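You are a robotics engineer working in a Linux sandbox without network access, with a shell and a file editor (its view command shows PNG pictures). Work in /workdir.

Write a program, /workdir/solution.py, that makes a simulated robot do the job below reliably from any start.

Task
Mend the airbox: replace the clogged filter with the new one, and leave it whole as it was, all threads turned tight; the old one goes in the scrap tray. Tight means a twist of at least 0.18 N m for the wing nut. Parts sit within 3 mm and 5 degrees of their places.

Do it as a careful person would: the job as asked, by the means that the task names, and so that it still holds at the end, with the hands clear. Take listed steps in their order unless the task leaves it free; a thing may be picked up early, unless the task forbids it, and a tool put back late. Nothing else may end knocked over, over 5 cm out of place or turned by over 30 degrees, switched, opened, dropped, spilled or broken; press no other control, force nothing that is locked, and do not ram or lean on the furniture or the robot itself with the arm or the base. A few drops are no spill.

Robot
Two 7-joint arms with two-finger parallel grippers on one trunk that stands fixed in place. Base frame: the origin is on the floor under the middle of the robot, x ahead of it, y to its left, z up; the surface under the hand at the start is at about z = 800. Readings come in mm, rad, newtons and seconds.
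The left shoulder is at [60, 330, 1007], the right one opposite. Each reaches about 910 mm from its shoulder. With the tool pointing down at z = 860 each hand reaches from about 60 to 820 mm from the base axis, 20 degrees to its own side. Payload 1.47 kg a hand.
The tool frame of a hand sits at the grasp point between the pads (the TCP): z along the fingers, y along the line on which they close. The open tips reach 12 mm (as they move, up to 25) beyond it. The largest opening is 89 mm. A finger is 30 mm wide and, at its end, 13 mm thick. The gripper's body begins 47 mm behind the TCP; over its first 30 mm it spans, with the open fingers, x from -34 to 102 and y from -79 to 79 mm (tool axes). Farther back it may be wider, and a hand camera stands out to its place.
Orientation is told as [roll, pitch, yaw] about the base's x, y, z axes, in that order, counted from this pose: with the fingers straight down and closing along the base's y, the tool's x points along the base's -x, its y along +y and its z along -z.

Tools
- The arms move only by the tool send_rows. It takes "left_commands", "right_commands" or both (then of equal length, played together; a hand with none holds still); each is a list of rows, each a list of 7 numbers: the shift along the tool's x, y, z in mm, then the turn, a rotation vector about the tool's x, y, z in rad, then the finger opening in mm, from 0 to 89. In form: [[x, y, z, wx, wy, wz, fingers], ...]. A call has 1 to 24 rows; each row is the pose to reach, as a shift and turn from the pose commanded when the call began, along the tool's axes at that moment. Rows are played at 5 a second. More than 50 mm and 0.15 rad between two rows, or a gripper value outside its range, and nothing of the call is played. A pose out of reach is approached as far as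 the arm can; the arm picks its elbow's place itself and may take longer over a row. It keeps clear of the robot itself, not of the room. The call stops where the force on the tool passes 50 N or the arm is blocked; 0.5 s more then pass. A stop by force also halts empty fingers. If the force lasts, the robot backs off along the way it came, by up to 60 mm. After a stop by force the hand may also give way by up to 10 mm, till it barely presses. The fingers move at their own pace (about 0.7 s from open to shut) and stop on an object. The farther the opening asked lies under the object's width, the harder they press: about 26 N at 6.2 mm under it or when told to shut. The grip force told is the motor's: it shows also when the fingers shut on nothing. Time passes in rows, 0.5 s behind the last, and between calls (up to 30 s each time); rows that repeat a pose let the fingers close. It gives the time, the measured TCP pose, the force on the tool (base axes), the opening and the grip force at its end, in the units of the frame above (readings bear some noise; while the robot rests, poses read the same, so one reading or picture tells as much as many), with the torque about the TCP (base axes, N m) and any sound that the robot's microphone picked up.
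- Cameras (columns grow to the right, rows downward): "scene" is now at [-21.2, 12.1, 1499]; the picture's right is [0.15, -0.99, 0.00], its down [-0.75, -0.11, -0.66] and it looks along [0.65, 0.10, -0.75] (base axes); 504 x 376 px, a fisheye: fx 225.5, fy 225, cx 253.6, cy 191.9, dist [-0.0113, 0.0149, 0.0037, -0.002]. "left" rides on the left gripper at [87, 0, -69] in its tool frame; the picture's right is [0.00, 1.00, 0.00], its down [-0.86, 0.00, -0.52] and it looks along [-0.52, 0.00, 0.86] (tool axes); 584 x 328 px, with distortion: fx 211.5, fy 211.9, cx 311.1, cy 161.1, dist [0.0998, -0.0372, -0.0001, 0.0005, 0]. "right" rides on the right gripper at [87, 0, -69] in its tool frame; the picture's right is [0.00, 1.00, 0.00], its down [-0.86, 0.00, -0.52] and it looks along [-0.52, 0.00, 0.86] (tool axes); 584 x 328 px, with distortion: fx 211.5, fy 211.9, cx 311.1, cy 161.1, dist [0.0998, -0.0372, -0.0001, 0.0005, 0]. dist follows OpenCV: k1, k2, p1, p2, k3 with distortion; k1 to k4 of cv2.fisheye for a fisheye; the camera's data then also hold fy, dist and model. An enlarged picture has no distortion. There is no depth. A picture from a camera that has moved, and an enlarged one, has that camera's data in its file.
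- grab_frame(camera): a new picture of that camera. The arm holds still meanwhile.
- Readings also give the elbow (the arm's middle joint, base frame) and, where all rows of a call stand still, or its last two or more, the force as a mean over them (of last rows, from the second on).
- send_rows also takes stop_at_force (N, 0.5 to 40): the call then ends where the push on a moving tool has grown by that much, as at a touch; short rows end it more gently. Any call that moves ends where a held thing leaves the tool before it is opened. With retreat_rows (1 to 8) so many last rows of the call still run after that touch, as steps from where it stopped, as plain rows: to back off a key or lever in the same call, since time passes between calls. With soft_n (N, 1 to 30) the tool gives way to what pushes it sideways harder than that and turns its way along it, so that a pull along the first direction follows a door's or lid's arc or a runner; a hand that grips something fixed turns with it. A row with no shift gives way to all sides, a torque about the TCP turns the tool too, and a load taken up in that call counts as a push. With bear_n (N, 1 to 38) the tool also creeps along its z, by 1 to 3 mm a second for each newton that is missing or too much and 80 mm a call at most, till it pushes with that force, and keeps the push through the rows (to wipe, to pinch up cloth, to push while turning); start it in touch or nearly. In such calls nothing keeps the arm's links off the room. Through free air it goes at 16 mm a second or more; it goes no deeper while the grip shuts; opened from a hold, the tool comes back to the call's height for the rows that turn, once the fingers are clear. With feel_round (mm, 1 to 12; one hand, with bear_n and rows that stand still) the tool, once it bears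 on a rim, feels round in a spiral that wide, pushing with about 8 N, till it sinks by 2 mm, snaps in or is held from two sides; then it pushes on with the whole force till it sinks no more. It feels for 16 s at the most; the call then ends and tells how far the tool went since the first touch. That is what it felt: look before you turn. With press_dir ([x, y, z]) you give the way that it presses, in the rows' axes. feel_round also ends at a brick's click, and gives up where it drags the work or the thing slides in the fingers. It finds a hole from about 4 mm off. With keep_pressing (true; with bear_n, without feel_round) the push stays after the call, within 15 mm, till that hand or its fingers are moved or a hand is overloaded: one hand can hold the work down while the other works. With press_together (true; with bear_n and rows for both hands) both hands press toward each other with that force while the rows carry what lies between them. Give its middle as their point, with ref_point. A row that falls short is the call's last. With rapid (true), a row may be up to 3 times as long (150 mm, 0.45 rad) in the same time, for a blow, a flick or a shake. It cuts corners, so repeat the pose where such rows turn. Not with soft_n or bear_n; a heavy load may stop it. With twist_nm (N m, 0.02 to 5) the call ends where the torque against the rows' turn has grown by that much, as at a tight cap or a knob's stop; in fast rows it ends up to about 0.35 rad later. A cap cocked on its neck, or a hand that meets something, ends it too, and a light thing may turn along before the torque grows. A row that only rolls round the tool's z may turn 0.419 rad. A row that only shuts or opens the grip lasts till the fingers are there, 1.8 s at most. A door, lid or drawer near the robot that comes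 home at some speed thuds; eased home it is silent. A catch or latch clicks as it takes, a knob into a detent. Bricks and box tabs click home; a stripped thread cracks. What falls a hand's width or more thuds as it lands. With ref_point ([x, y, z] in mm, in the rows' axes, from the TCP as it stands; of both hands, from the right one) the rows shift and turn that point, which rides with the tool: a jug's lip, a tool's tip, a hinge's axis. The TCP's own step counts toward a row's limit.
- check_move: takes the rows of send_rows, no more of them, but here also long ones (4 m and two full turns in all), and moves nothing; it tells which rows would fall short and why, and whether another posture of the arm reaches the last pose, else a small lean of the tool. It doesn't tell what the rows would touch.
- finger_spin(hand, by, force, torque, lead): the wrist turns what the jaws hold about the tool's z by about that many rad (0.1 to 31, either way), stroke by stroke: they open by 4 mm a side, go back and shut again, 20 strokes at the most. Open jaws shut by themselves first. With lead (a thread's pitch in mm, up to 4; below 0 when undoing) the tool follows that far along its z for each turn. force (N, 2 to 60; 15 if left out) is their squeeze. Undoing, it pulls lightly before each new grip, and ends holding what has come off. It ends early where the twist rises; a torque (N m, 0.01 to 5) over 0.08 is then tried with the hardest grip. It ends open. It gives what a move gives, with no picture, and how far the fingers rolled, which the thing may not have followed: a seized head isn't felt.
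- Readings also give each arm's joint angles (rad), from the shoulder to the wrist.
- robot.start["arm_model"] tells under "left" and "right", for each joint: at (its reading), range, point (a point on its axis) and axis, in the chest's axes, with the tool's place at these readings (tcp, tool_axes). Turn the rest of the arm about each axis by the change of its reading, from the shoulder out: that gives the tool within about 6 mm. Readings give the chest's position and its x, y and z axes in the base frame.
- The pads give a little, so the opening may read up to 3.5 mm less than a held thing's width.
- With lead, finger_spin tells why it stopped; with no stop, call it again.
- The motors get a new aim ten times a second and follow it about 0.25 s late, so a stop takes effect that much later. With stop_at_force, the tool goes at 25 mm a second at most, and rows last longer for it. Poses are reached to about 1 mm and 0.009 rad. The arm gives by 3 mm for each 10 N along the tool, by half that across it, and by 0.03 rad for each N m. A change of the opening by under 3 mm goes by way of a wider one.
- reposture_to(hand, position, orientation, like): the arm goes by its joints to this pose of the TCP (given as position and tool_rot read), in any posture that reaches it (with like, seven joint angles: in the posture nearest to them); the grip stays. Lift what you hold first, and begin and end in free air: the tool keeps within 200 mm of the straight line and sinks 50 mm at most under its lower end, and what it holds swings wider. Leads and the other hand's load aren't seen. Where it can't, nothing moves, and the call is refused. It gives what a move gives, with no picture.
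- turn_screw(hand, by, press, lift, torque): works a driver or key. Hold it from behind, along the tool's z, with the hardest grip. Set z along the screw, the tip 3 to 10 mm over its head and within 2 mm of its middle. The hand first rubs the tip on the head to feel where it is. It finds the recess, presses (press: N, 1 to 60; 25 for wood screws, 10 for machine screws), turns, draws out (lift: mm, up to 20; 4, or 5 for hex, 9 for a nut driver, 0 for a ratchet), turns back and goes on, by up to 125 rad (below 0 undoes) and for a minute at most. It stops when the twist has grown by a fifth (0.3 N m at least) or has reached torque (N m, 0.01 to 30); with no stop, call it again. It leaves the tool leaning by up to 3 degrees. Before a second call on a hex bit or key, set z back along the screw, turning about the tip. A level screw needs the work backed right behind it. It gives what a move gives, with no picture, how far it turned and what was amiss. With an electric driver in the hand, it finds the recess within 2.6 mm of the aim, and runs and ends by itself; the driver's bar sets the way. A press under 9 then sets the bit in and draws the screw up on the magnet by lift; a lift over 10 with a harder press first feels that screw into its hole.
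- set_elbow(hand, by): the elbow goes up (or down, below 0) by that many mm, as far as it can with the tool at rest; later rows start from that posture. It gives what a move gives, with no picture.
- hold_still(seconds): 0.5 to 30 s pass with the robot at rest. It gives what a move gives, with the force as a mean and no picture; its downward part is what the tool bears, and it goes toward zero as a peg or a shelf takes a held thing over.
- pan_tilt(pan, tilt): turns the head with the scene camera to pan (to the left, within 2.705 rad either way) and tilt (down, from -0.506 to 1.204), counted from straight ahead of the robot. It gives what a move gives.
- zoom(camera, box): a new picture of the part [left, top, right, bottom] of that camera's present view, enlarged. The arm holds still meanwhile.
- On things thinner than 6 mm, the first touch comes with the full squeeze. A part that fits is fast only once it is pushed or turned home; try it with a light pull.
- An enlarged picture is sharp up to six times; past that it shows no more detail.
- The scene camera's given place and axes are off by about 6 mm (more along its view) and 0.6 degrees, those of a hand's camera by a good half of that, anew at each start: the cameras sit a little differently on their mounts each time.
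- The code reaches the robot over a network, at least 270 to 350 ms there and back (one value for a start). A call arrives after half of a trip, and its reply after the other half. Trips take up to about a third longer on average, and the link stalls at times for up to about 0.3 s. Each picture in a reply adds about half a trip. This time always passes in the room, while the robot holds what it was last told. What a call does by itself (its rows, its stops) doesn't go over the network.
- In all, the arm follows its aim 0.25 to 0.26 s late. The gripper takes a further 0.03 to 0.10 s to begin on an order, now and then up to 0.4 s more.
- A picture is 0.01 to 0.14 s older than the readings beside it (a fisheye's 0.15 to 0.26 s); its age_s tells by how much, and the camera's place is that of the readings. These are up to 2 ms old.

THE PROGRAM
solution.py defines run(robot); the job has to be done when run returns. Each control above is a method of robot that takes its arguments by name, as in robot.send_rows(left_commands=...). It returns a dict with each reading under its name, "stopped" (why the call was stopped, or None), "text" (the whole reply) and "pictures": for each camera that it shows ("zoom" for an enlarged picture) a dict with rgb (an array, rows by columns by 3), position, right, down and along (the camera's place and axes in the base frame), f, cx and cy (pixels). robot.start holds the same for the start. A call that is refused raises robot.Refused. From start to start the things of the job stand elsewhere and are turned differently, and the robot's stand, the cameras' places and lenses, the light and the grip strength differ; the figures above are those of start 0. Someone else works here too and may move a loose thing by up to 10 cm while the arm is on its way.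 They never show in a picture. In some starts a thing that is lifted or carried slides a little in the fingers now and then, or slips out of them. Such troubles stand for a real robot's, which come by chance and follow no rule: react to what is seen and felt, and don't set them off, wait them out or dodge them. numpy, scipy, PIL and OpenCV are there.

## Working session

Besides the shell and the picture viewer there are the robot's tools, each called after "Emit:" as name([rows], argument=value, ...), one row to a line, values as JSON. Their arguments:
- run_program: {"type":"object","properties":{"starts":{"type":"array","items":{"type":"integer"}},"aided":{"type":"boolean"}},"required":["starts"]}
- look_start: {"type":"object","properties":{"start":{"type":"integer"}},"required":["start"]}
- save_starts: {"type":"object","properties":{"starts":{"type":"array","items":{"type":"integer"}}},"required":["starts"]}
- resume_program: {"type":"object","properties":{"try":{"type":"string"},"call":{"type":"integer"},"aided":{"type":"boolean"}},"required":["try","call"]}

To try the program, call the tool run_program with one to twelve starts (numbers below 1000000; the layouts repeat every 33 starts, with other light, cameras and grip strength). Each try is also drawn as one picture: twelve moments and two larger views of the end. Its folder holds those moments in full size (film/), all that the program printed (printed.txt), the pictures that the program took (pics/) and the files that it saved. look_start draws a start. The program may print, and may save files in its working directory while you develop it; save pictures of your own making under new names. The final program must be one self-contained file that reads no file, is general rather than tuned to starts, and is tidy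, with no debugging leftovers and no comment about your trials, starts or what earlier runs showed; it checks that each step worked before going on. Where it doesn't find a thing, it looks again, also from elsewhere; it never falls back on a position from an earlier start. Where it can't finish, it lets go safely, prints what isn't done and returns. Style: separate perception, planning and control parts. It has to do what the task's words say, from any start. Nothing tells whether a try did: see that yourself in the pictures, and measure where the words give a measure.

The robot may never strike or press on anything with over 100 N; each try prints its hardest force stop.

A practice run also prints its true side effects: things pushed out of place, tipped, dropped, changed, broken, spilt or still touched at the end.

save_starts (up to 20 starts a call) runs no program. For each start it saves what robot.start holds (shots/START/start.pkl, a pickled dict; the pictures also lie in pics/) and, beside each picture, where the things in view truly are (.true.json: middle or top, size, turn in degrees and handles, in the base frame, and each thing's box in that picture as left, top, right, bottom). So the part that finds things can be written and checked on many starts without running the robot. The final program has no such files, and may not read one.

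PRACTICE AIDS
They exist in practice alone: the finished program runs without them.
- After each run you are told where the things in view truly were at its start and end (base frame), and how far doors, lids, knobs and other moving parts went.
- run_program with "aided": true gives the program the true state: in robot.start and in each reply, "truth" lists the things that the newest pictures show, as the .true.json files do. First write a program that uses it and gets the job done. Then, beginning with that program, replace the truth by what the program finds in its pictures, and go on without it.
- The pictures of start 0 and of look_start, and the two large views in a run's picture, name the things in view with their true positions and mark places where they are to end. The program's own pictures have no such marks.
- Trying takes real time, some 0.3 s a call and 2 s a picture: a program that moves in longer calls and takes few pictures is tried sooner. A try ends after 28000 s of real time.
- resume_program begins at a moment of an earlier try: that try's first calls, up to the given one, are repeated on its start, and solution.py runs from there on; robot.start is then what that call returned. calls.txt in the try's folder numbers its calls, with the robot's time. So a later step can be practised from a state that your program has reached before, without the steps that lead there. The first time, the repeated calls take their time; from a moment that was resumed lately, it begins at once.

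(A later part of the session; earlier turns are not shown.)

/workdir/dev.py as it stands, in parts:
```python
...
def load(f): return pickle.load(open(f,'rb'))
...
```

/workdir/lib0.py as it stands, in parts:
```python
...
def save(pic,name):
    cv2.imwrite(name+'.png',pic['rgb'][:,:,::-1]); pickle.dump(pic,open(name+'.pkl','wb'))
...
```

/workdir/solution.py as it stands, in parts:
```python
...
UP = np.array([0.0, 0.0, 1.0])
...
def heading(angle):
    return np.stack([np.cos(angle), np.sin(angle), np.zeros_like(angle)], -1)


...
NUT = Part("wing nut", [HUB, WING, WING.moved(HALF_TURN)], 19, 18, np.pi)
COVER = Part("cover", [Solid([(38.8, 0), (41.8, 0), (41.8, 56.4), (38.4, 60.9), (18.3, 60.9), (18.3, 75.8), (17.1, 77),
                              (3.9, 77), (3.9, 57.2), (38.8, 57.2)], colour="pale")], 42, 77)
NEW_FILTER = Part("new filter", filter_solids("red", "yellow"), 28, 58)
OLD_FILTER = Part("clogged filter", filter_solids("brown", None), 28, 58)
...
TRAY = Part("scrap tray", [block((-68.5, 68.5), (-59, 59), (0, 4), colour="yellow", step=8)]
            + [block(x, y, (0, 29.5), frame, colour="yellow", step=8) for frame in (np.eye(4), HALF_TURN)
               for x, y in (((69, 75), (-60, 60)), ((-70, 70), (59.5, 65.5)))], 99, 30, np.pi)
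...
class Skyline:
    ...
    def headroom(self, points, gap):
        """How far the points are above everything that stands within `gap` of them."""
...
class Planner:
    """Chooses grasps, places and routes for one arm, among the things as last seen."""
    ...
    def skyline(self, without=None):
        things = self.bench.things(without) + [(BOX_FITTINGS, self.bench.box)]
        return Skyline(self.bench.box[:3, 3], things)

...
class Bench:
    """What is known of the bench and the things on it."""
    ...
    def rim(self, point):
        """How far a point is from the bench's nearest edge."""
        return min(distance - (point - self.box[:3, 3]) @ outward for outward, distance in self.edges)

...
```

```bash
cd /workdir; nproc; grep -n "while " solution.py; for n in 028 034 039 041; do echo == $n; for d in $(ls -d runs/${n}_start* | sort -V); do a=$(find $d -type f -printf '%T@\n' | sort -n | sed -n '2p' | cut -d. -f1); b=$(find $d -type f -printf '%T@\n' | sort -n | tail -1 | cut -d. -f1); echo -n "${d#*start}:$(date -d @$a +%H:%M)-$(date -d @$b +%H:%M)($(wc -l < $d/calls.txt 2>/dev/null)) "; done; echo; done
timeout 40 python3 - <<'E'
import pickle,numpy as np
from solution import *
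d=pickle.load(open('runs/041_start7/v140.pkl','rb'))
P={p.name:p for p in (NUT,COVER,NEW_FILTER,OLD_FILTER,TRAY)}
b=Bench(); b.box=d['box']; b.places={P[n]:f for n,f in d['things']}
import re
l=[x for x in open('runs/041_start7/log.txt') if 'survey' in x][-1]
b.edges=[(heading(np.radians(float(a))),float(r)) for a,r in re.findall(r'\((-?\d+), (\d+)\)',l)]
sky=Planner(None,b).skyline(without=OLD_FILTER); rng=np.random.default_rng(0); n=0
for i in range(20000):
    pt=b.box[:3,3]+rng.uniform(105,150)*heading(rng.uniform(0,7))
    n+= b.rim(pt)>118 and sky.headroom(pt+UP+OLD_FILTER.cloud*(1.5,1.5,0),10)>0
print('harness samples accepted',n,'of 20000')
E
```

```text
2
1749:        while arm.reach.wind(arm.aim) > -2.5:
== 028
100:00:00-13:29(311) 101:00:00-13:29(318) 102:00:00-14:03(582) 103:00:00-13:45(512) 104:00:00-13:37(473) 105:00:00-13:26(288) 106:00:00-13:29(292) 107:00:00-13:28(307) 108:00:00-13:29(295) 109:00:00-13:29(315) 110:00:00-13:29(303) 111:00:00-13:29(296) 
== 034
123:00:00-16:54(296) 124:00:00-16:51(296) 125:00:00-16:57(314) 126:00:00-16:58(342) 127:00:00-16:59(314) 128:00:00-16:55(297) 129:00:00-16:57(383) 130:00:00-16:52(295) 131:00:00-17:06(416) 132:00:00-17:44(463) 133:00:00-16:55(294) 134:00:00-16:56(312) 
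== 039
200:00:00-18:55(314) 201:00:00-18:58(310) 202:00:00-18:55(319) 203:00:00-18:56(319) 204:00:00-19:01(369) 205:00:00-18:53(317) 206:00:00-19:06(486) 207:00:00-18:53(292) 208:00:00-18:54(301) 209:00:00-18:55(294) 210:00:00-18:55(298) 211:00:00-18:56(315) 
== 041
5:00:00-21:41(394) 7:00:00-04:56() 13:00:00-21:36(382) 17:00:00-21:53(486) 22:00:00-21:36(376) 28:00:00-21:33(329) 
harness samples accepted 0 of 20000
bash: runs/041_start7/calls.txt: No such file or directory
```

Emit:
run_program(starts=[212,213,214,215,216])

```text
start 212: the program ran to its end; ended at 657 s after 305 calls; force stops 0; side effects: none; picture: runs/042_start212/film.png
truly, at the start (base frame, mm): new filter middle [688.0, 103.0, 829.0], turned -39.0 degrees; grey airbox cover middle [580.0, -14.0, 870.0], turned -135.0 degrees; wing nut middle [580.0, -14.0, 917.0], turned -135.0 degrees; scrap tray top [456.0, -119.0, 804.0], turned -147.0 degrees; scrap tray middle [456.0, -119.0, 815.0], turned -147.0 degrees
truly, at the end (base frame, mm): new filter middle [580.0, -14.0, 859.0], turned -38.0 degrees; grey airbox cover middle [579.0, -14.0, 869.0], turned -134.0 degrees; wing nut middle [580.0, -14.0, 917.0], turned 111.0 degrees; clogged filter middle [455.0, -119.0, 833.0], turned -135.0 degrees; scrap tray top [456.0, -119.0, 804.0], turned -147.0 degrees; scrap tray middle [456.0, -119.0, 815.0], turned -147.0 degrees; cover bolt middle [750.0, -367.0, 938.0], turned -135.0 degrees; gear selector star middle [793.0, -355.0, 913.0], turned to 0.0 degrees (shut 0.0, open 216.0)
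truly, parts that move: gear selector star turns from 0 (shut) to 216 (open) degrees: 0 at the start, 0 to 0 on the way, 0 at the end; crankshaft turns from 0 (shut) to 360 (open) degrees: 0 at the start, 0 to 0 on the way, 0 at the end; main shaft turns from 0 (shut) to 360 (open) degrees: 0 at the start, 0 to 0 on the way, 0 at the end
The airbox is mended. The wing nut took a twist of 0.34 N m.

start 213: the program ran to its end; ended at 764 s after 350 calls; force stops 0; side effects: none; picture: runs/042_start213/film.png
truly, at the start (base frame, mm): new filter middle [723.0, 7.0, 829.0], turned 170.0 degrees; grey airbox cover middle [580.0, -14.0, 870.0], turned -135.0 degrees; wing nut middle [580.0, -14.0, 917.0], turned -135.0 degrees; scrap tray top [511.0, -158.0, 804.0], turned -124.0 degrees; scrap tray middle [511.0, -158.0, 815.0], turned -124.0 degrees; cover bolt middle [750.0, -367.0, 938.0], turned -135.0 degrees; spanner middle [612.0, -420.0, 803.0], turned -43.0 degrees; spanner middle [580.0, -452.0, 804.0], turned -43.0 degrees; gear selector star middle [793.0, -355.0, 913.0], turned to 0.0 degrees (shut 0.0, open 216.0)
truly, at the end (base frame, mm): new filter middle [579.0, -14.0, 859.0], turned 171.0 degrees; grey airbox cover middle [580.0, -14.0, 869.0], turned -135.0 degrees; wing nut middle [580.0, -14.0, 917.0], turned -45.0 degrees; clogged filter middle [511.0, -158.0, 833.0], turned -135.0 degrees; scrap tray top [511.0, -158.0, 804.0], turned -124.0 degrees; scrap tray middle [511.0, -158.0, 815.0], turned -124.0 degrees; cover bolt middle [750.0, -367.0, 938.0], turned -135.0 degrees
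truly, parts that move: gear selector star turns from 0 (shut) to 216 (open) degrees: 0 at the start, 0 to 0 on the way, 0 at the end; crankshaft turns from 0 (shut) to 360 (open) degrees: 0 at the start, 0 to 0 on the way, 0 at the end; main shaft turns from 0 (shut) to 360 (open) degrees: 0 at the start, 0 to 0 on the way, 0 at the end; right carton flap turns from 0 (shut) to 190 (open) degrees: -0 at the start, -0 to -0 on the way, -0 at the end
The airbox is mended. The wing nut took a twist of 0.37 N m.

start 214: the program ran to its end; ended at 638 s after 301 calls; force stops 0; side effects: none; picture: runs/042_start214/film.png
truly, at the start (base frame, mm): new filter middle [640.0, 24.0, 829.0], turned 112.0 degrees; grey airbox cover middle [544.0, -49.0, 870.0], turned -135.0 degrees; wing nut middle [544.0, -49.0, 917.0], turned -135.0 degrees; scrap tray top [471.0, -204.0, 804.0], turned -102.0 degrees; scrap tray middle [471.0, -204.0, 815.0], turned -102.0 degrees
truly, at the end (base frame, mm): new filter middle [545.0, -49.0, 859.0], turned 112.0 degrees; grey airbox cover middle [544.0, -49.0, 869.0], turned -135.0 degrees; wing nut middle [544.0, -49.0, 917.0], turned 116.0 degrees; clogged filter middle [471.0, -203.0, 833.0], turned -131.0 degrees; scrap tray top [471.0, -204.0, 804.0], turned -102.0 degrees; scrap tray middle [471.0, -204.0, 815.0], turned -102.0 degrees; cover bolt middle [714.0, -403.0, 938.0], turned -135.0 degrees; cover bolt middle [815.0, -310.0, 938.0], turned -135.0 degrees
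truly, parts that move: gear selector star turns from 0 (shut) to 216 (open) degrees: 0 at the start, 0 to 0 on the way, 0 at the end; crankshaft turns from 0 (shut) to 360 (open) degrees: 0 at the start, 0 to 0 on the way, 0 at the end; main shaft turns from 0 (shut) to 360 (open) degrees: 0 at the start, 0 to 0 on the way, 0 at the end
The airbox is mended. The wing nut took a twist of 0.41 N m.

start 215: the program ran to its end; ended at 715 s after 326 calls; force stops 0; side effects: none; picture: runs/042_start215/film.png
truly, at the start (base frame, mm): new filter middle [731.0, 238.0, 829.0], turned -25.0 degrees; grey airbox cover middle [615.0, 92.0, 870.0], turned -135.0 degrees; wing nut middle [615.0, 92.0, 917.0], turned -135.0 degrees; scrap tray top [527.0, -82.0, 804.0], turned -108.0 degrees; scrap tray middle [527.0, -82.0, 815.0], turned -108.0 degrees
truly, at the end (base frame, mm): new filter middle [615.0, 92.0, 859.0], turned -24.0 degrees; grey airbox cover middle [615.0, 92.0, 869.0], turned -134.0 degrees; wing nut middle [615.0, 92.0, 917.0], turned 57.0 degrees; clogged filter middle [526.0, -80.0, 833.0], turned -136.0 degrees; scrap tray top [527.0, -82.0, 804.0], turned -108.0 degrees; scrap tray middle [527.0, -82.0, 815.0], turned -108.0 degrees
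truly, parts that move: gear selector star turns from 0 (shut) to 216 (open) degrees: 0 at the start, 0 to 0 on the way, 0 at the end; crankshaft turns from 0 (shut) to 360 (open) degrees: 0 at the start, 0 to 0 on the way, 0 at the end; main shaft turns from 0 (shut) to 360 (open) degrees: 0 at the start, 0 to 0 on the way, 0 at the end
The airbox is mended. The wing nut took a twist of 0.35 N m.

start 216: the program ran to its end; ended at 593 s after 293 calls; force stops 0; side effects: none; picture: runs/042_start216/film.png
truly, at the start (base frame, mm): new filter middle [734.0, 191.0, 829.0], turned -51.0 degrees; grey airbox cover middle [615.0, 92.0, 870.0], turned -135.0 degrees; wing nut middle [615.0, 92.0, 917.0], turned -135.0 degrees; scrap tray top [463.0, -75.0, 804.0], turned -135.0 degrees; scrap tray middle [463.0, -75.0, 815.0], turned -135.0 degrees
truly, at the end (base frame, mm): new filter middle [615.0, 92.0, 859.0], turned -53.0 degrees; grey airbox cover middle [615.0, 92.0, 869.0], turned -134.0 degrees; wing nut middle [615.0, 92.0, 917.0], turned 77.0 degrees; clogged filter middle [462.0, -75.0, 833.0], turned -135.0 degrees; scrap tray top [463.0, -75.0, 804.0], turned -135.0 degrees; scrap tray middle [463.0, -75.0, 815.0], turned -135.0 degrees
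truly, parts that move: gear selector star turns from 0 (shut) to 216 (open) degrees: 0 at the start, 0 to 0 on the way, 0 at the end; crankshaft turns from 0 (shut) to 360 (open) degrees: 0 at the start, 0 to 0 on the way, 0 at the end; main shaft turns from 0 (shut) to 360 (open) degrees: 0 at the start, 0 to 0 on the way, 0 at the end
The airbox is mended. The wing nut took a twist of 0.34 N m.
```

Emit:
run_program(starts=[217,220,223,226,229])

```text
start 217: the program ran to its end; ended at 631 s after 293 calls; force stops 0; side effects: none; picture: runs/043_start217/film.png
truly, at the start (base frame, mm): new filter middle [647.0, 31.0, 829.0], turned -55.0 degrees; grey airbox cover middle [544.0, 92.0, 870.0], turned -135.0 degrees; wing nut middle [544.0, 92.0, 917.0], turned -135.0 degrees; scrap tray top [456.0, -101.0, 804.0], turned -106.0 degrees; scrap tray middle [456.0, -101.0, 815.0], turned -106.0 degrees; cover bolt middle [714.0, -261.0, 938.0], turned -135.0 degrees
truly, at the end (base frame, mm): new filter middle [544.0, 93.0, 859.0], turned -55.0 degrees; grey airbox cover middle [544.0, 92.0, 869.0], turned -135.0 degrees; wing nut middle [544.0, 92.0, 917.0], turned 49.0 degrees; clogged filter middle [456.0, -102.0, 833.0], turned -135.0 degrees; scrap tray top [456.0, -101.0, 804.0], turned -106.0 degrees; scrap tray middle [456.0, -101.0, 815.0], turned -106.0 degrees
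truly, parts that move: gear selector star turns from 0 (shut) to 216 (open) degrees: 0 at the start, 0 to 0 on the way, 0 at the end; crankshaft turns from 0 (shut) to 360 (open) degrees: 0 at the start, 0 to 0 on the way, 0 at the end; main shaft turns from 0 (shut) to 360 (open) degrees: 0 at the start, 0 to 0 on the way, 0 at the end; right carton flap turns from 0 (shut) to 190 (open) degrees: -0 at the start, -0 to -0 on the way, -0 at the end
The airbox is mended. The wing nut took a twist of 0.63 N m.

start 220: the program ran to its end; ended at 1696 s after 470 calls; force stops 0; side effects: none; picture: runs/043_start220/film.png
truly, at the start (base frame, mm): new filter middle [706.0, 59.0, 829.0], turned 8.0 degrees; grey airbox cover middle [651.0, -85.0, 870.0], turned -135.0 degrees; wing nut middle [651.0, -85.0, 917.0], turned -135.0 degrees; scrap tray top [544.0, -276.0, 804.0], turned -113.0 degrees; scrap tray middle [544.0, -276.0, 815.0], turned -113.0 degrees
truly, at the end (base frame, mm): new filter middle [650.0, -84.0, 859.0], turned 8.0 degrees; grey airbox cover middle [650.0, -84.0, 870.0], turned -136.0 degrees; wing nut middle [657.0, -78.0, 923.0], turned -135.0 degrees; clogged filter middle [545.0, -276.0, 833.0], turned -135.0 degrees; scrap tray top [544.0, -276.0, 804.0], turned -113.0 degrees; scrap tray middle [544.0, -276.0, 815.0], turned -113.0 degrees; cover bolt middle [820.0, -438.0, 938.0], turned -135.0 degrees
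truly, parts that move: gear selector star turns from 0 (shut) to 216 (open) degrees: 0 at the start, 0 to 0 on the way, 0 at the end; main shaft turns from 0 (shut) to 360 (open) degrees: 0 at the start, 0 to 0 on the way, 0 at the end; right carton flap turns from 0 (shut) to 190 (open) degrees: -0 at the start, -0 to -0 on the way, -0 at the end; crankshaft turns from 0 (shut) to 360 (open) degrees: 0 at the start, 0 to 0 on the way, 0 at the end
Stopped: can't find the wing nut. Not done: put the wing nut back and turn it tight; check that the clogged filter is in the tray.

start 223: the program ran to its end; ended at 631 s after 297 calls; force stops 0; side effects: none; picture: runs/043_start223/film.png
truly, at the start (base frame, mm): new filter middle [731.0, 86.0, 829.0], turned 33.0 degrees; grey airbox cover middle [615.0, 21.0, 870.0], turned -135.0 degrees; wing nut middle [615.0, 21.0, 917.0], turned -135.0 degrees; scrap tray top [574.0, -175.0, 804.0], turned -158.0 degrees; scrap tray middle [574.0, -175.0, 815.0], turned -158.0 degrees
truly, at the end (base frame, mm): new filter middle [615.0, 21.0, 859.0], turned 34.0 degrees; grey airbox cover middle [615.0, 21.0, 869.0], turned -130.0 degrees; wing nut middle [615.0, 21.0, 917.0], turned 48.0 degrees; clogged filter middle [574.0, -177.0, 833.0], turned -135.0 degrees; scrap tray top [574.0, -175.0, 804.0], turned -158.0 degrees; scrap tray middle [574.0, -175.0, 815.0], turned -158.0 degrees
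truly, parts that move: gear selector star turns from 0 (shut) to 216 (open) degrees: 0 at the start, 0 to 0 on the way, 0 at the end; crankshaft turns from 0 (shut) to 360 (open) degrees: 0 at the start, 0 to 0 on the way, 0 at the end; main shaft turns from 0 (shut) to 360 (open) degrees: 0 at the start, 0 to 0 on the way, 0 at the end
The airbox is mended. The wing nut took a twist of 0.38 N m.

start 226: the program ran to its end; ended at 641 s after 299 calls; force stops 0; side effects: none; picture: runs/043_start226/film.png
truly, at the start (base frame, mm): new filter middle [810.0, 59.0, 829.0], turned -69.0 degrees; grey airbox cover middle [580.0, -85.0, 870.0], turned -135.0 degrees; wing nut middle [580.0, -85.0, 917.0], turned -135.0 degrees; scrap tray top [527.0, -301.0, 804.0], turned -145.0 degrees
truly, at the end (base frame, mm): new filter middle [580.0, -85.0, 859.0], turned -99.0 degrees; grey airbox cover middle [580.0, -85.0, 869.0], turned -134.0 degrees; wing nut middle [580.0, -85.0, 917.0], turned -101.0 degrees; clogged filter middle [527.0, -302.0, 833.0], turned -135.0 degrees; scrap tray top [527.0, -301.0, 804.0], turned -145.0 degrees; scrap tray middle [527.0, -301.0, 815.0], turned -145.0 degrees
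truly, parts that move: gear selector star turns from 0 (shut) to 216 (open) degrees: 0 at the start, 0 to 0 on the way, 0 at the end; right carton flap turns from 0 (shut) to 190 (open) degrees: -0 at the start, -0 to -0 on the way, -0 at the end; crankshaft turns from 0 (shut) to 360 (open) degrees: 0 at the start, 0 to 0 on the way, 0 at the end; main shaft turns from 0 (shut) to 360 (open) degrees: 0 at the start, 0 to 0 on the way, 0 at the end
The airbox is mended. The wing nut took a twist of 0.34 N m.

start 229: the program ran to its end; ended at 647 s after 311 calls; force stops 0; side effects: none; picture: runs/043_start229/film.png
truly, at the start (base frame, mm): new filter middle [764.0, 33.0, 829.0], turned 111.0 degrees; grey airbox cover middle [615.0, 21.0, 870.0], turned -135.0 degrees; wing nut middle [615.0, 21.0, 917.0], turned -135.0 degrees; scrap tray top [425.0, -100.0, 804.0], turned -133.0 degrees; scrap tray middle [425.0, -100.0, 815.0], turned -133.0 degrees
truly, at the end (base frame, mm): new filter middle [615.0, 21.0, 859.0], turned 111.0 degrees; grey airbox cover middle [615.0, 21.0, 869.0], turned -134.0 degrees; wing nut middle [615.0, 21.0, 917.0], turned 154.0 degrees; clogged filter middle [424.0, -99.0, 833.0], turned -135.0 degrees; scrap tray top [425.0, -100.0, 804.0], turned -133.0 degrees; scrap tray middle [425.0, -100.0, 815.0], turned -133.0 degrees
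truly, parts that move: gear selector star turns from 0 (shut) to 216 (open) degrees: 0 at the start, 0 to 0 on the way, 0 at the end; crankshaft turns from 0 (shut) to 360 (open) degrees: 0 at the start, 0 to 0 on the way, 0 at the end; main shaft turns from 0 (shut) to 360 (open) degrees: 0 at the start, 0 to 0 on the way, 0 at the end; right carton flap turns from 0 (shut) to 190 (open) degrees: -0 at the start, -0 to -0 on the way, -0 at the end
The airbox is mended. The wing nut took a twist of 0.41 N m.
```

```bash
cd /workdir; head -3 runs/043_start220/calls.txt | cut -c1-250; echo ...; sed -n 222,262p runs/043_start220/calls.txt | cut -c1-170; for d in runs/042_start* runs/043_start*; do echo "$d: $(grep -c -i -E 'thud' $d/calls.txt) thud, $(grep -c -i -E 'left the|slip|leaves' $d/calls.txt) left, $(grep -c zoom $d/calls.txt) zooms"; done; ls runs/043_start220/pics | sed -n '55,85p' | tr '\n' ' '; cmp solution.py runs/043_start220/solution.py && echo same; grep -n -E "open\(|pickle|truth|_log|print\(" solution.py
```

```text
1 32.5 s reposture_to
2 34.7 s reposture_to
3 35.8 s send_rows
...
222 499.3 s send_rows
223 500.4 s send_rows
224 500.7 s zoom
225 503.8 s send_rows
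226 504.8 s reposture_to
227 506.9 s send_rows
228 508.5 s send_rows
229 510.5 s send_rows
230 512.3 s send_rows
231 513.5 s send_rows
232 514.6 s reposture_to
233 514.9 s zoom
234 516.8 s send_rows
235 518.5 s send_rows
236 518.8 s zoom
237 550.0 s send_rows
238 552.2 s send_rows
239 552.5 s zoom
240 553.7 s send_rows
241 556.5 s send_rows
242 556.9 s zoom
243 568.8 s send_rows
244 571.4 s send_rows
245 571.7 s zoom
246 572.9 s send_rows
247 575.8 s send_rows
248 576.1 s zoom
249 586.4 s send_rows
250 589.4 s send_rows
251 589.7 s zoom
252 620.9 s send_rows
253 622.9 s send_rows
254 623.3 s zoom
255 624.5 s send_rows
256 627.3 s send_rows
257 627.6 s zoom
258 641.7 s send_rows
259 644.6 s send_rows
260 644.9 s zoom
261 646.1 s send_rows
262 648.9 s send_rows
runs/042_start212: 0 thud, 0 left, 53 zooms
runs/042_start213: 0 thud, 0 left, 62 zooms
runs/042_start214: 0 thud, 0 left, 52 zooms
runs/042_start215: 0 thud, 0 left, 57 zooms
runs/042_start216: 0 thud, 0 left, 50 zooms
runs/043_start217: 0 thud, 0 left, 50 zooms
runs/043_start220: 0 thud, 0 left, 122 zooms
runs/043_start223: 0 thud, 0 left, 52 zooms
runs/043_start226: 0 thud, 0 left, 51 zooms
runs/043_start229: 0 thud, 0 left, 55 zooms
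075_zoom.json 075_zoom.png 079_zoom.json 079_zoom.png 131_zoom.json 131_zoom.png 136_zoom.json 136_zoom.png 140_zoom.json 140_zoom.png 146_zoom.json 146_zoom.png 154_zoom.json 154_zoom.png 159_zoom.json 159_zoom.png 163_zoom.json 163_zoom.png 167_zoom.json 167_zoom.png 175_zoom.json 175_zoom.png 180_zoom.json 180_zoom.png 184_zoom.json 184_zoom.png 189_zoom.json 189_zoom.png 191_zoom.json 191_zoom.png 198_zoom.json same
1849:            print(f"Stopped: {trouble}. Not done: {'; '.join(name for name, _ in steps[index:])}.")
1852:        print(f"The airbox is mended. The wing nut took a twist of {mechanic.twist:.2f} N m.")
```

View /workdir/runs/043_start220/film.png

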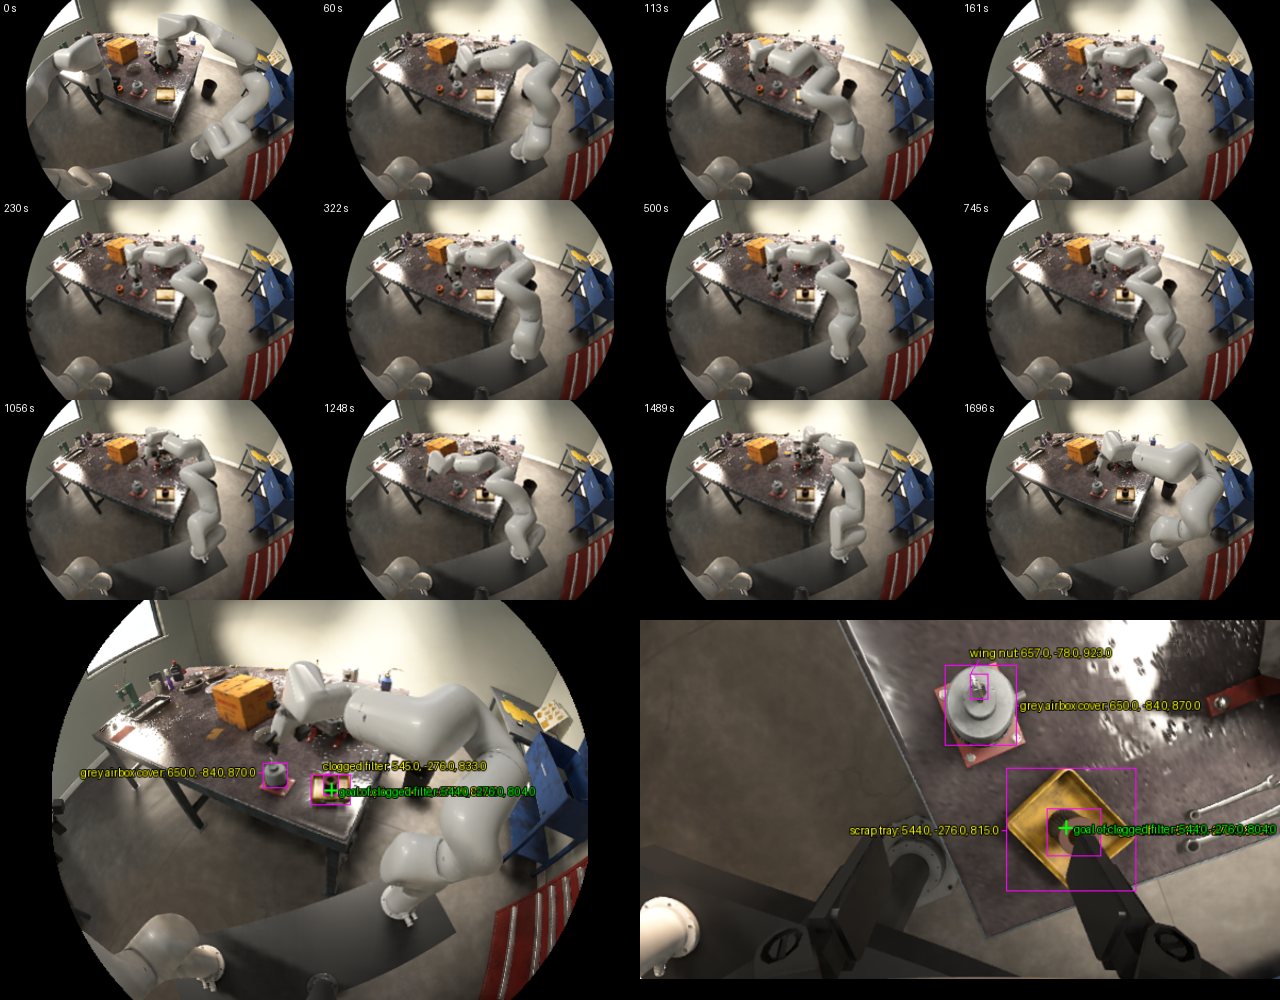

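```bash
cd /workdir; python3 - <<'E'
import glob,os
from PIL import Image,ImageDraw
def sheet(items,out,cols,s=260):
    W=Image.new('RGB',(cols*s,-(-len(items)//cols)*s))
    for i,(f,t) in enumerate(items):
        im=Image.open(f).convert('RGB').resize((s,s)); ImageDraw.Draw(im).text((3,3),t,fill=(255,255,0)); W.paste(im,(i%cols*s,i//cols*s))
    W.save(out)
z=lambda r:sorted(glob.glob(f'runs/{r}/pics/*zoom.png'))
n=lambda f:int(os.path.basename(f)[:3])
sheet([(f,str(n(f))) for f in z('043_start220') if 214<=n(f)<=250][:8],'v/a.png',4,300)
E
for r in 042_start212 042_start213 042_start214 042_start215 042_start216 043_start217 043_start223 043_start226 043_start229; do echo -n "$r: "; awk '$4=="zoom"{printf "%s ",$1}' runs/$r/calls.txt | cut -d' ' -f16-; echo; done | grep -v '^$'
```

```text
042_start212: 59 62 105 109 113 117 124 128 132 136 143 147 151 155 157 164 168 172 175 184 188 192 195 205 209 213 216 222 227 235 238 285 288 291 294 297 300 303 
042_start213: 59 62 65 68 97 101 105 114 117 120 123 150 154 158 162 169 173 177 181 188 192 196 200 202 209 213 217 220 230 234 238 241 251 255 259 262 268 273 281 284 330 333 336 339 342 345 348 
042_start214: 59 102 106 110 114 121 125 129 133 140 144 148 152 154 161 165 169 172 181 185 189 192 202 206 210 213 219 224 232 235 281 284 287 290 293 296 299 
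042_start215: 59 102 106 110 114 121 125 129 133 140 144 148 154 157 160 164 168 172 174 181 185 189 192 201 205 209 212 223 227 231 234 240 245 255 258 306 309 312 315 318 321 324 
042_start216: 59 102 106 110 114 121 125 129 133 140 144 148 152 154 161 165 169 172 181 185 189 192 202 206 210 213 222 225 273 276 279 282 285 288 291 
043_start217: 59 102 106 110 114 121 125 129 133 140 144 148 152 154 161 165 169 172 181 185 189 192 202 206 210 213 222 225 273 276 279 282 285 288 291 
043_start223: 59 102 106 110 114 121 125 129 133 139 142 145 149 153 157 159 166 170 174 177 186 190 194 197 207 211 215 218 227 230 277 280 283 286 289 292 295 
043_start226: 60 63 110 114 118 122 129 133 137 141 148 152 156 160 162 169 173 177 180 189 193 197 200 211 215 219 222 231 234 279 282 285 288 291 294 297 
043_start229: 59 102 106 110 114 121 125 129 133 140 144 148 152 154 161 165 169 172 181 185 189 192 202 206 210 215 218 221 225 229 232 241 244 291 294 297 300 303 306 309 
```

View /workdir/v/a.png

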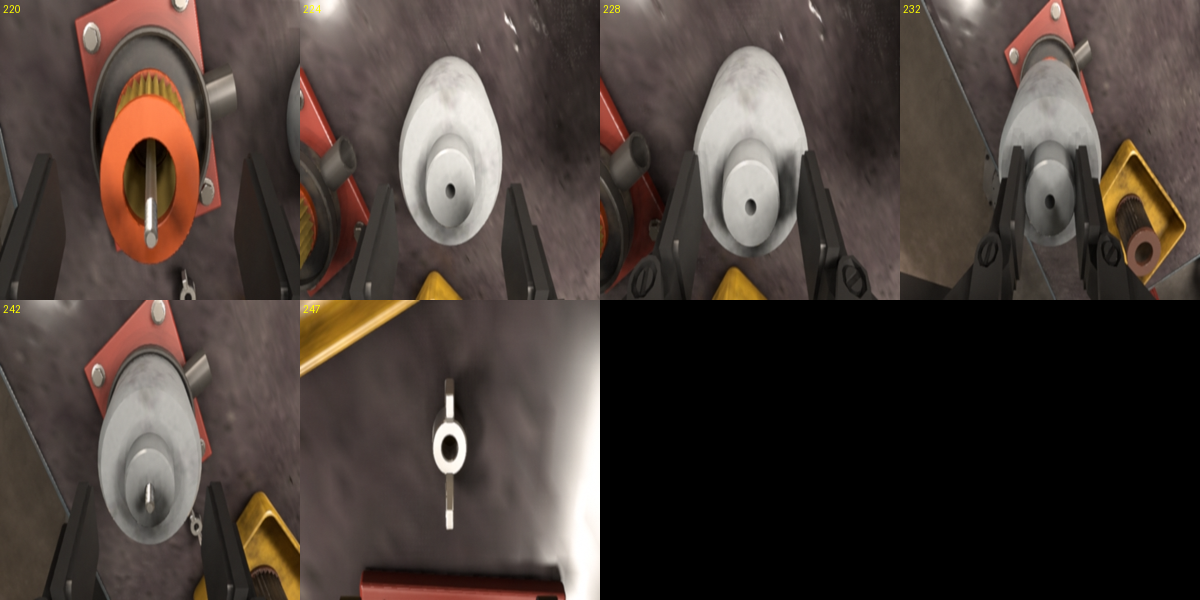

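```bash
cd /workdir; python3 - <<'E'
import glob,os
from PIL import Image,ImageDraw
def sheet(items,out,cols,s=260):
    W=Image.new('RGB',(cols*s,-(-len(items)//cols)*s))
    for i,(f,t) in enumerate(items):
        im=Image.open(f).convert('RGB').resize((s,s)); ImageDraw.Draw(im).text((3,3),t,fill=(255,255,0)); W.paste(im,(i%cols*s,i//cols*s))
    W.save(out)
def zooms(r):
    fs=sorted(glob.glob(f'runs/{r}/pics/*zoom.png'),key=lambda f:int(os.path.basename(f).split('_')[0]))
    cs=[int(l.split()[0]) for l in open(f'runs/{r}/calls.txt') if l.split()[-1]=='zoom']
    print(r,len(fs),len(cs)); return dict(zip(cs,fs))
z=zooms('043_start220'); sheet([(f,str(c)) for c,f in z.items() if 219<=c<=251][:8],'v/a.png',4,300)
it=[]
for r,cs in (('042_start213',(62,65,68,97,101,105,114,117)),('042_start213',(120,123,150,154,158,268,273,281)),('042_start215',(148,154,157,160,164,240,245,255)),('043_start223',(129,133,139,142,145,149,153,157)),('043_start229',(206,210,215,218,221,225,229,232))):
    z=zooms(r); it+=[(z[c],f'{r[-3:]}:{c}') for c in cs if c in z]
sheet(it,'v/b.png',8,190)
E
```

```text
043_start220 122 122
042_start213 62 62
042_start213 62 62
042_start215 57 57
043_start223 52 52
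043_start229 55 55
```

View /workdir/v/a.png

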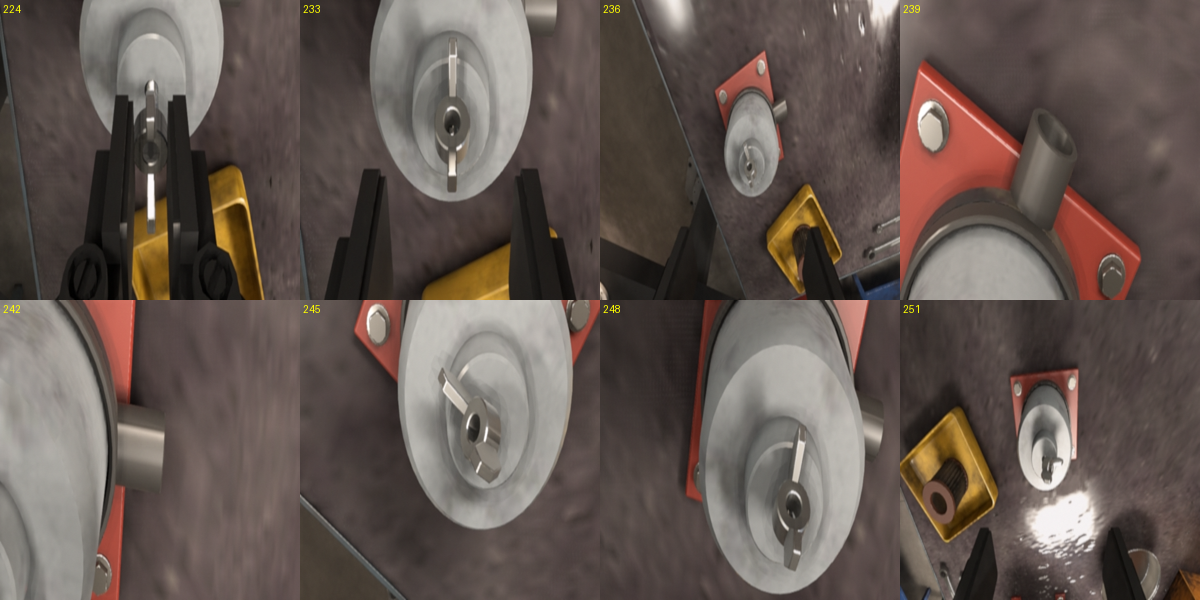

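View /workdir/v/b.png

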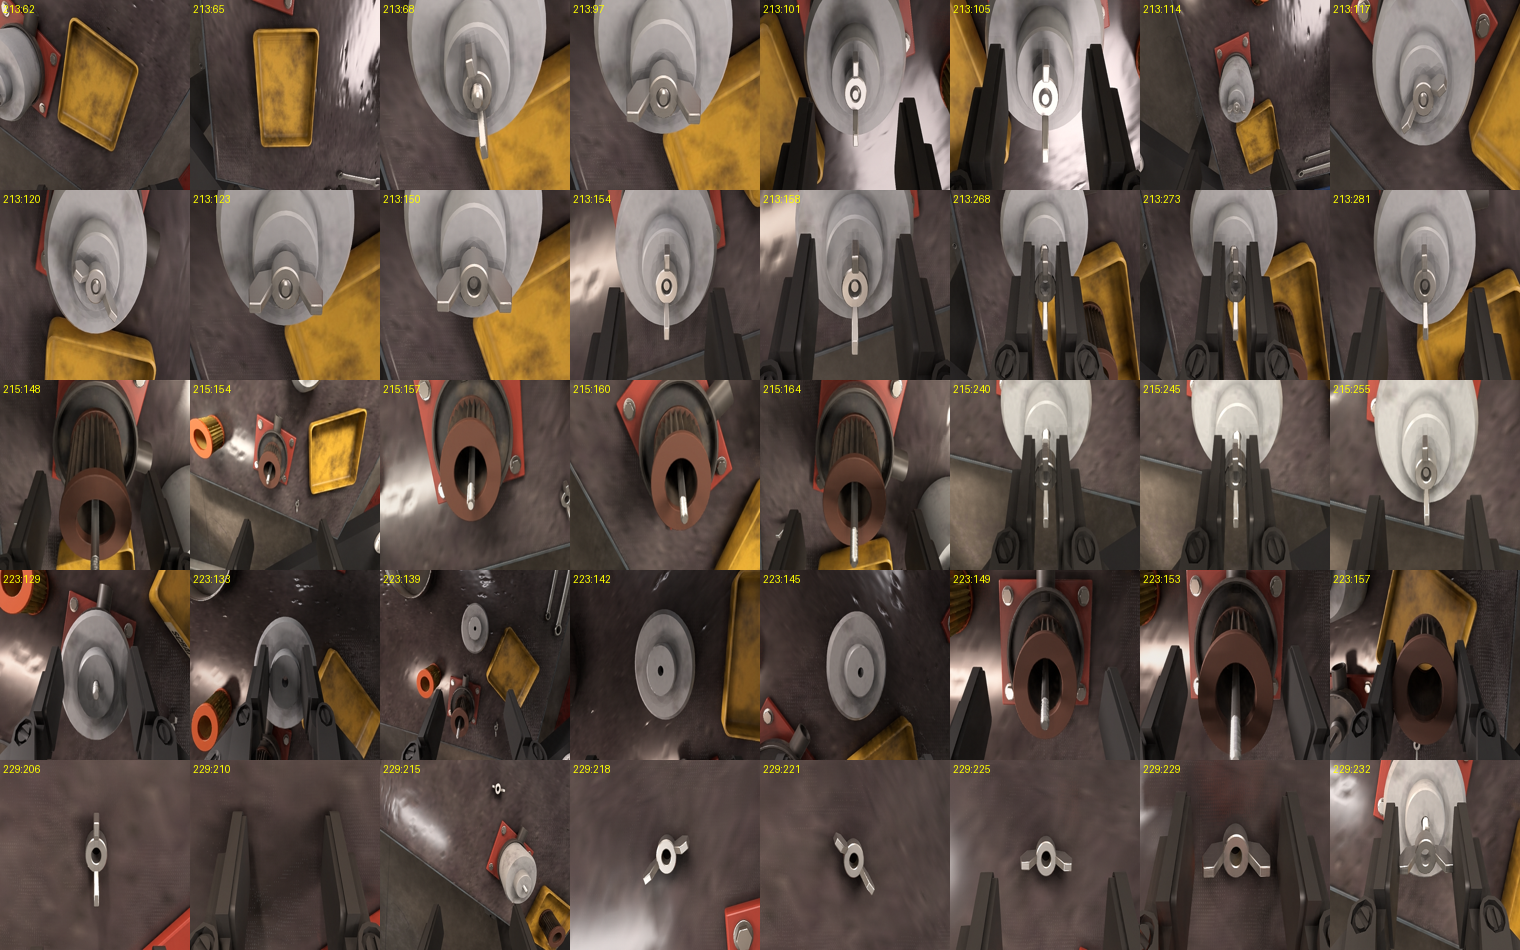

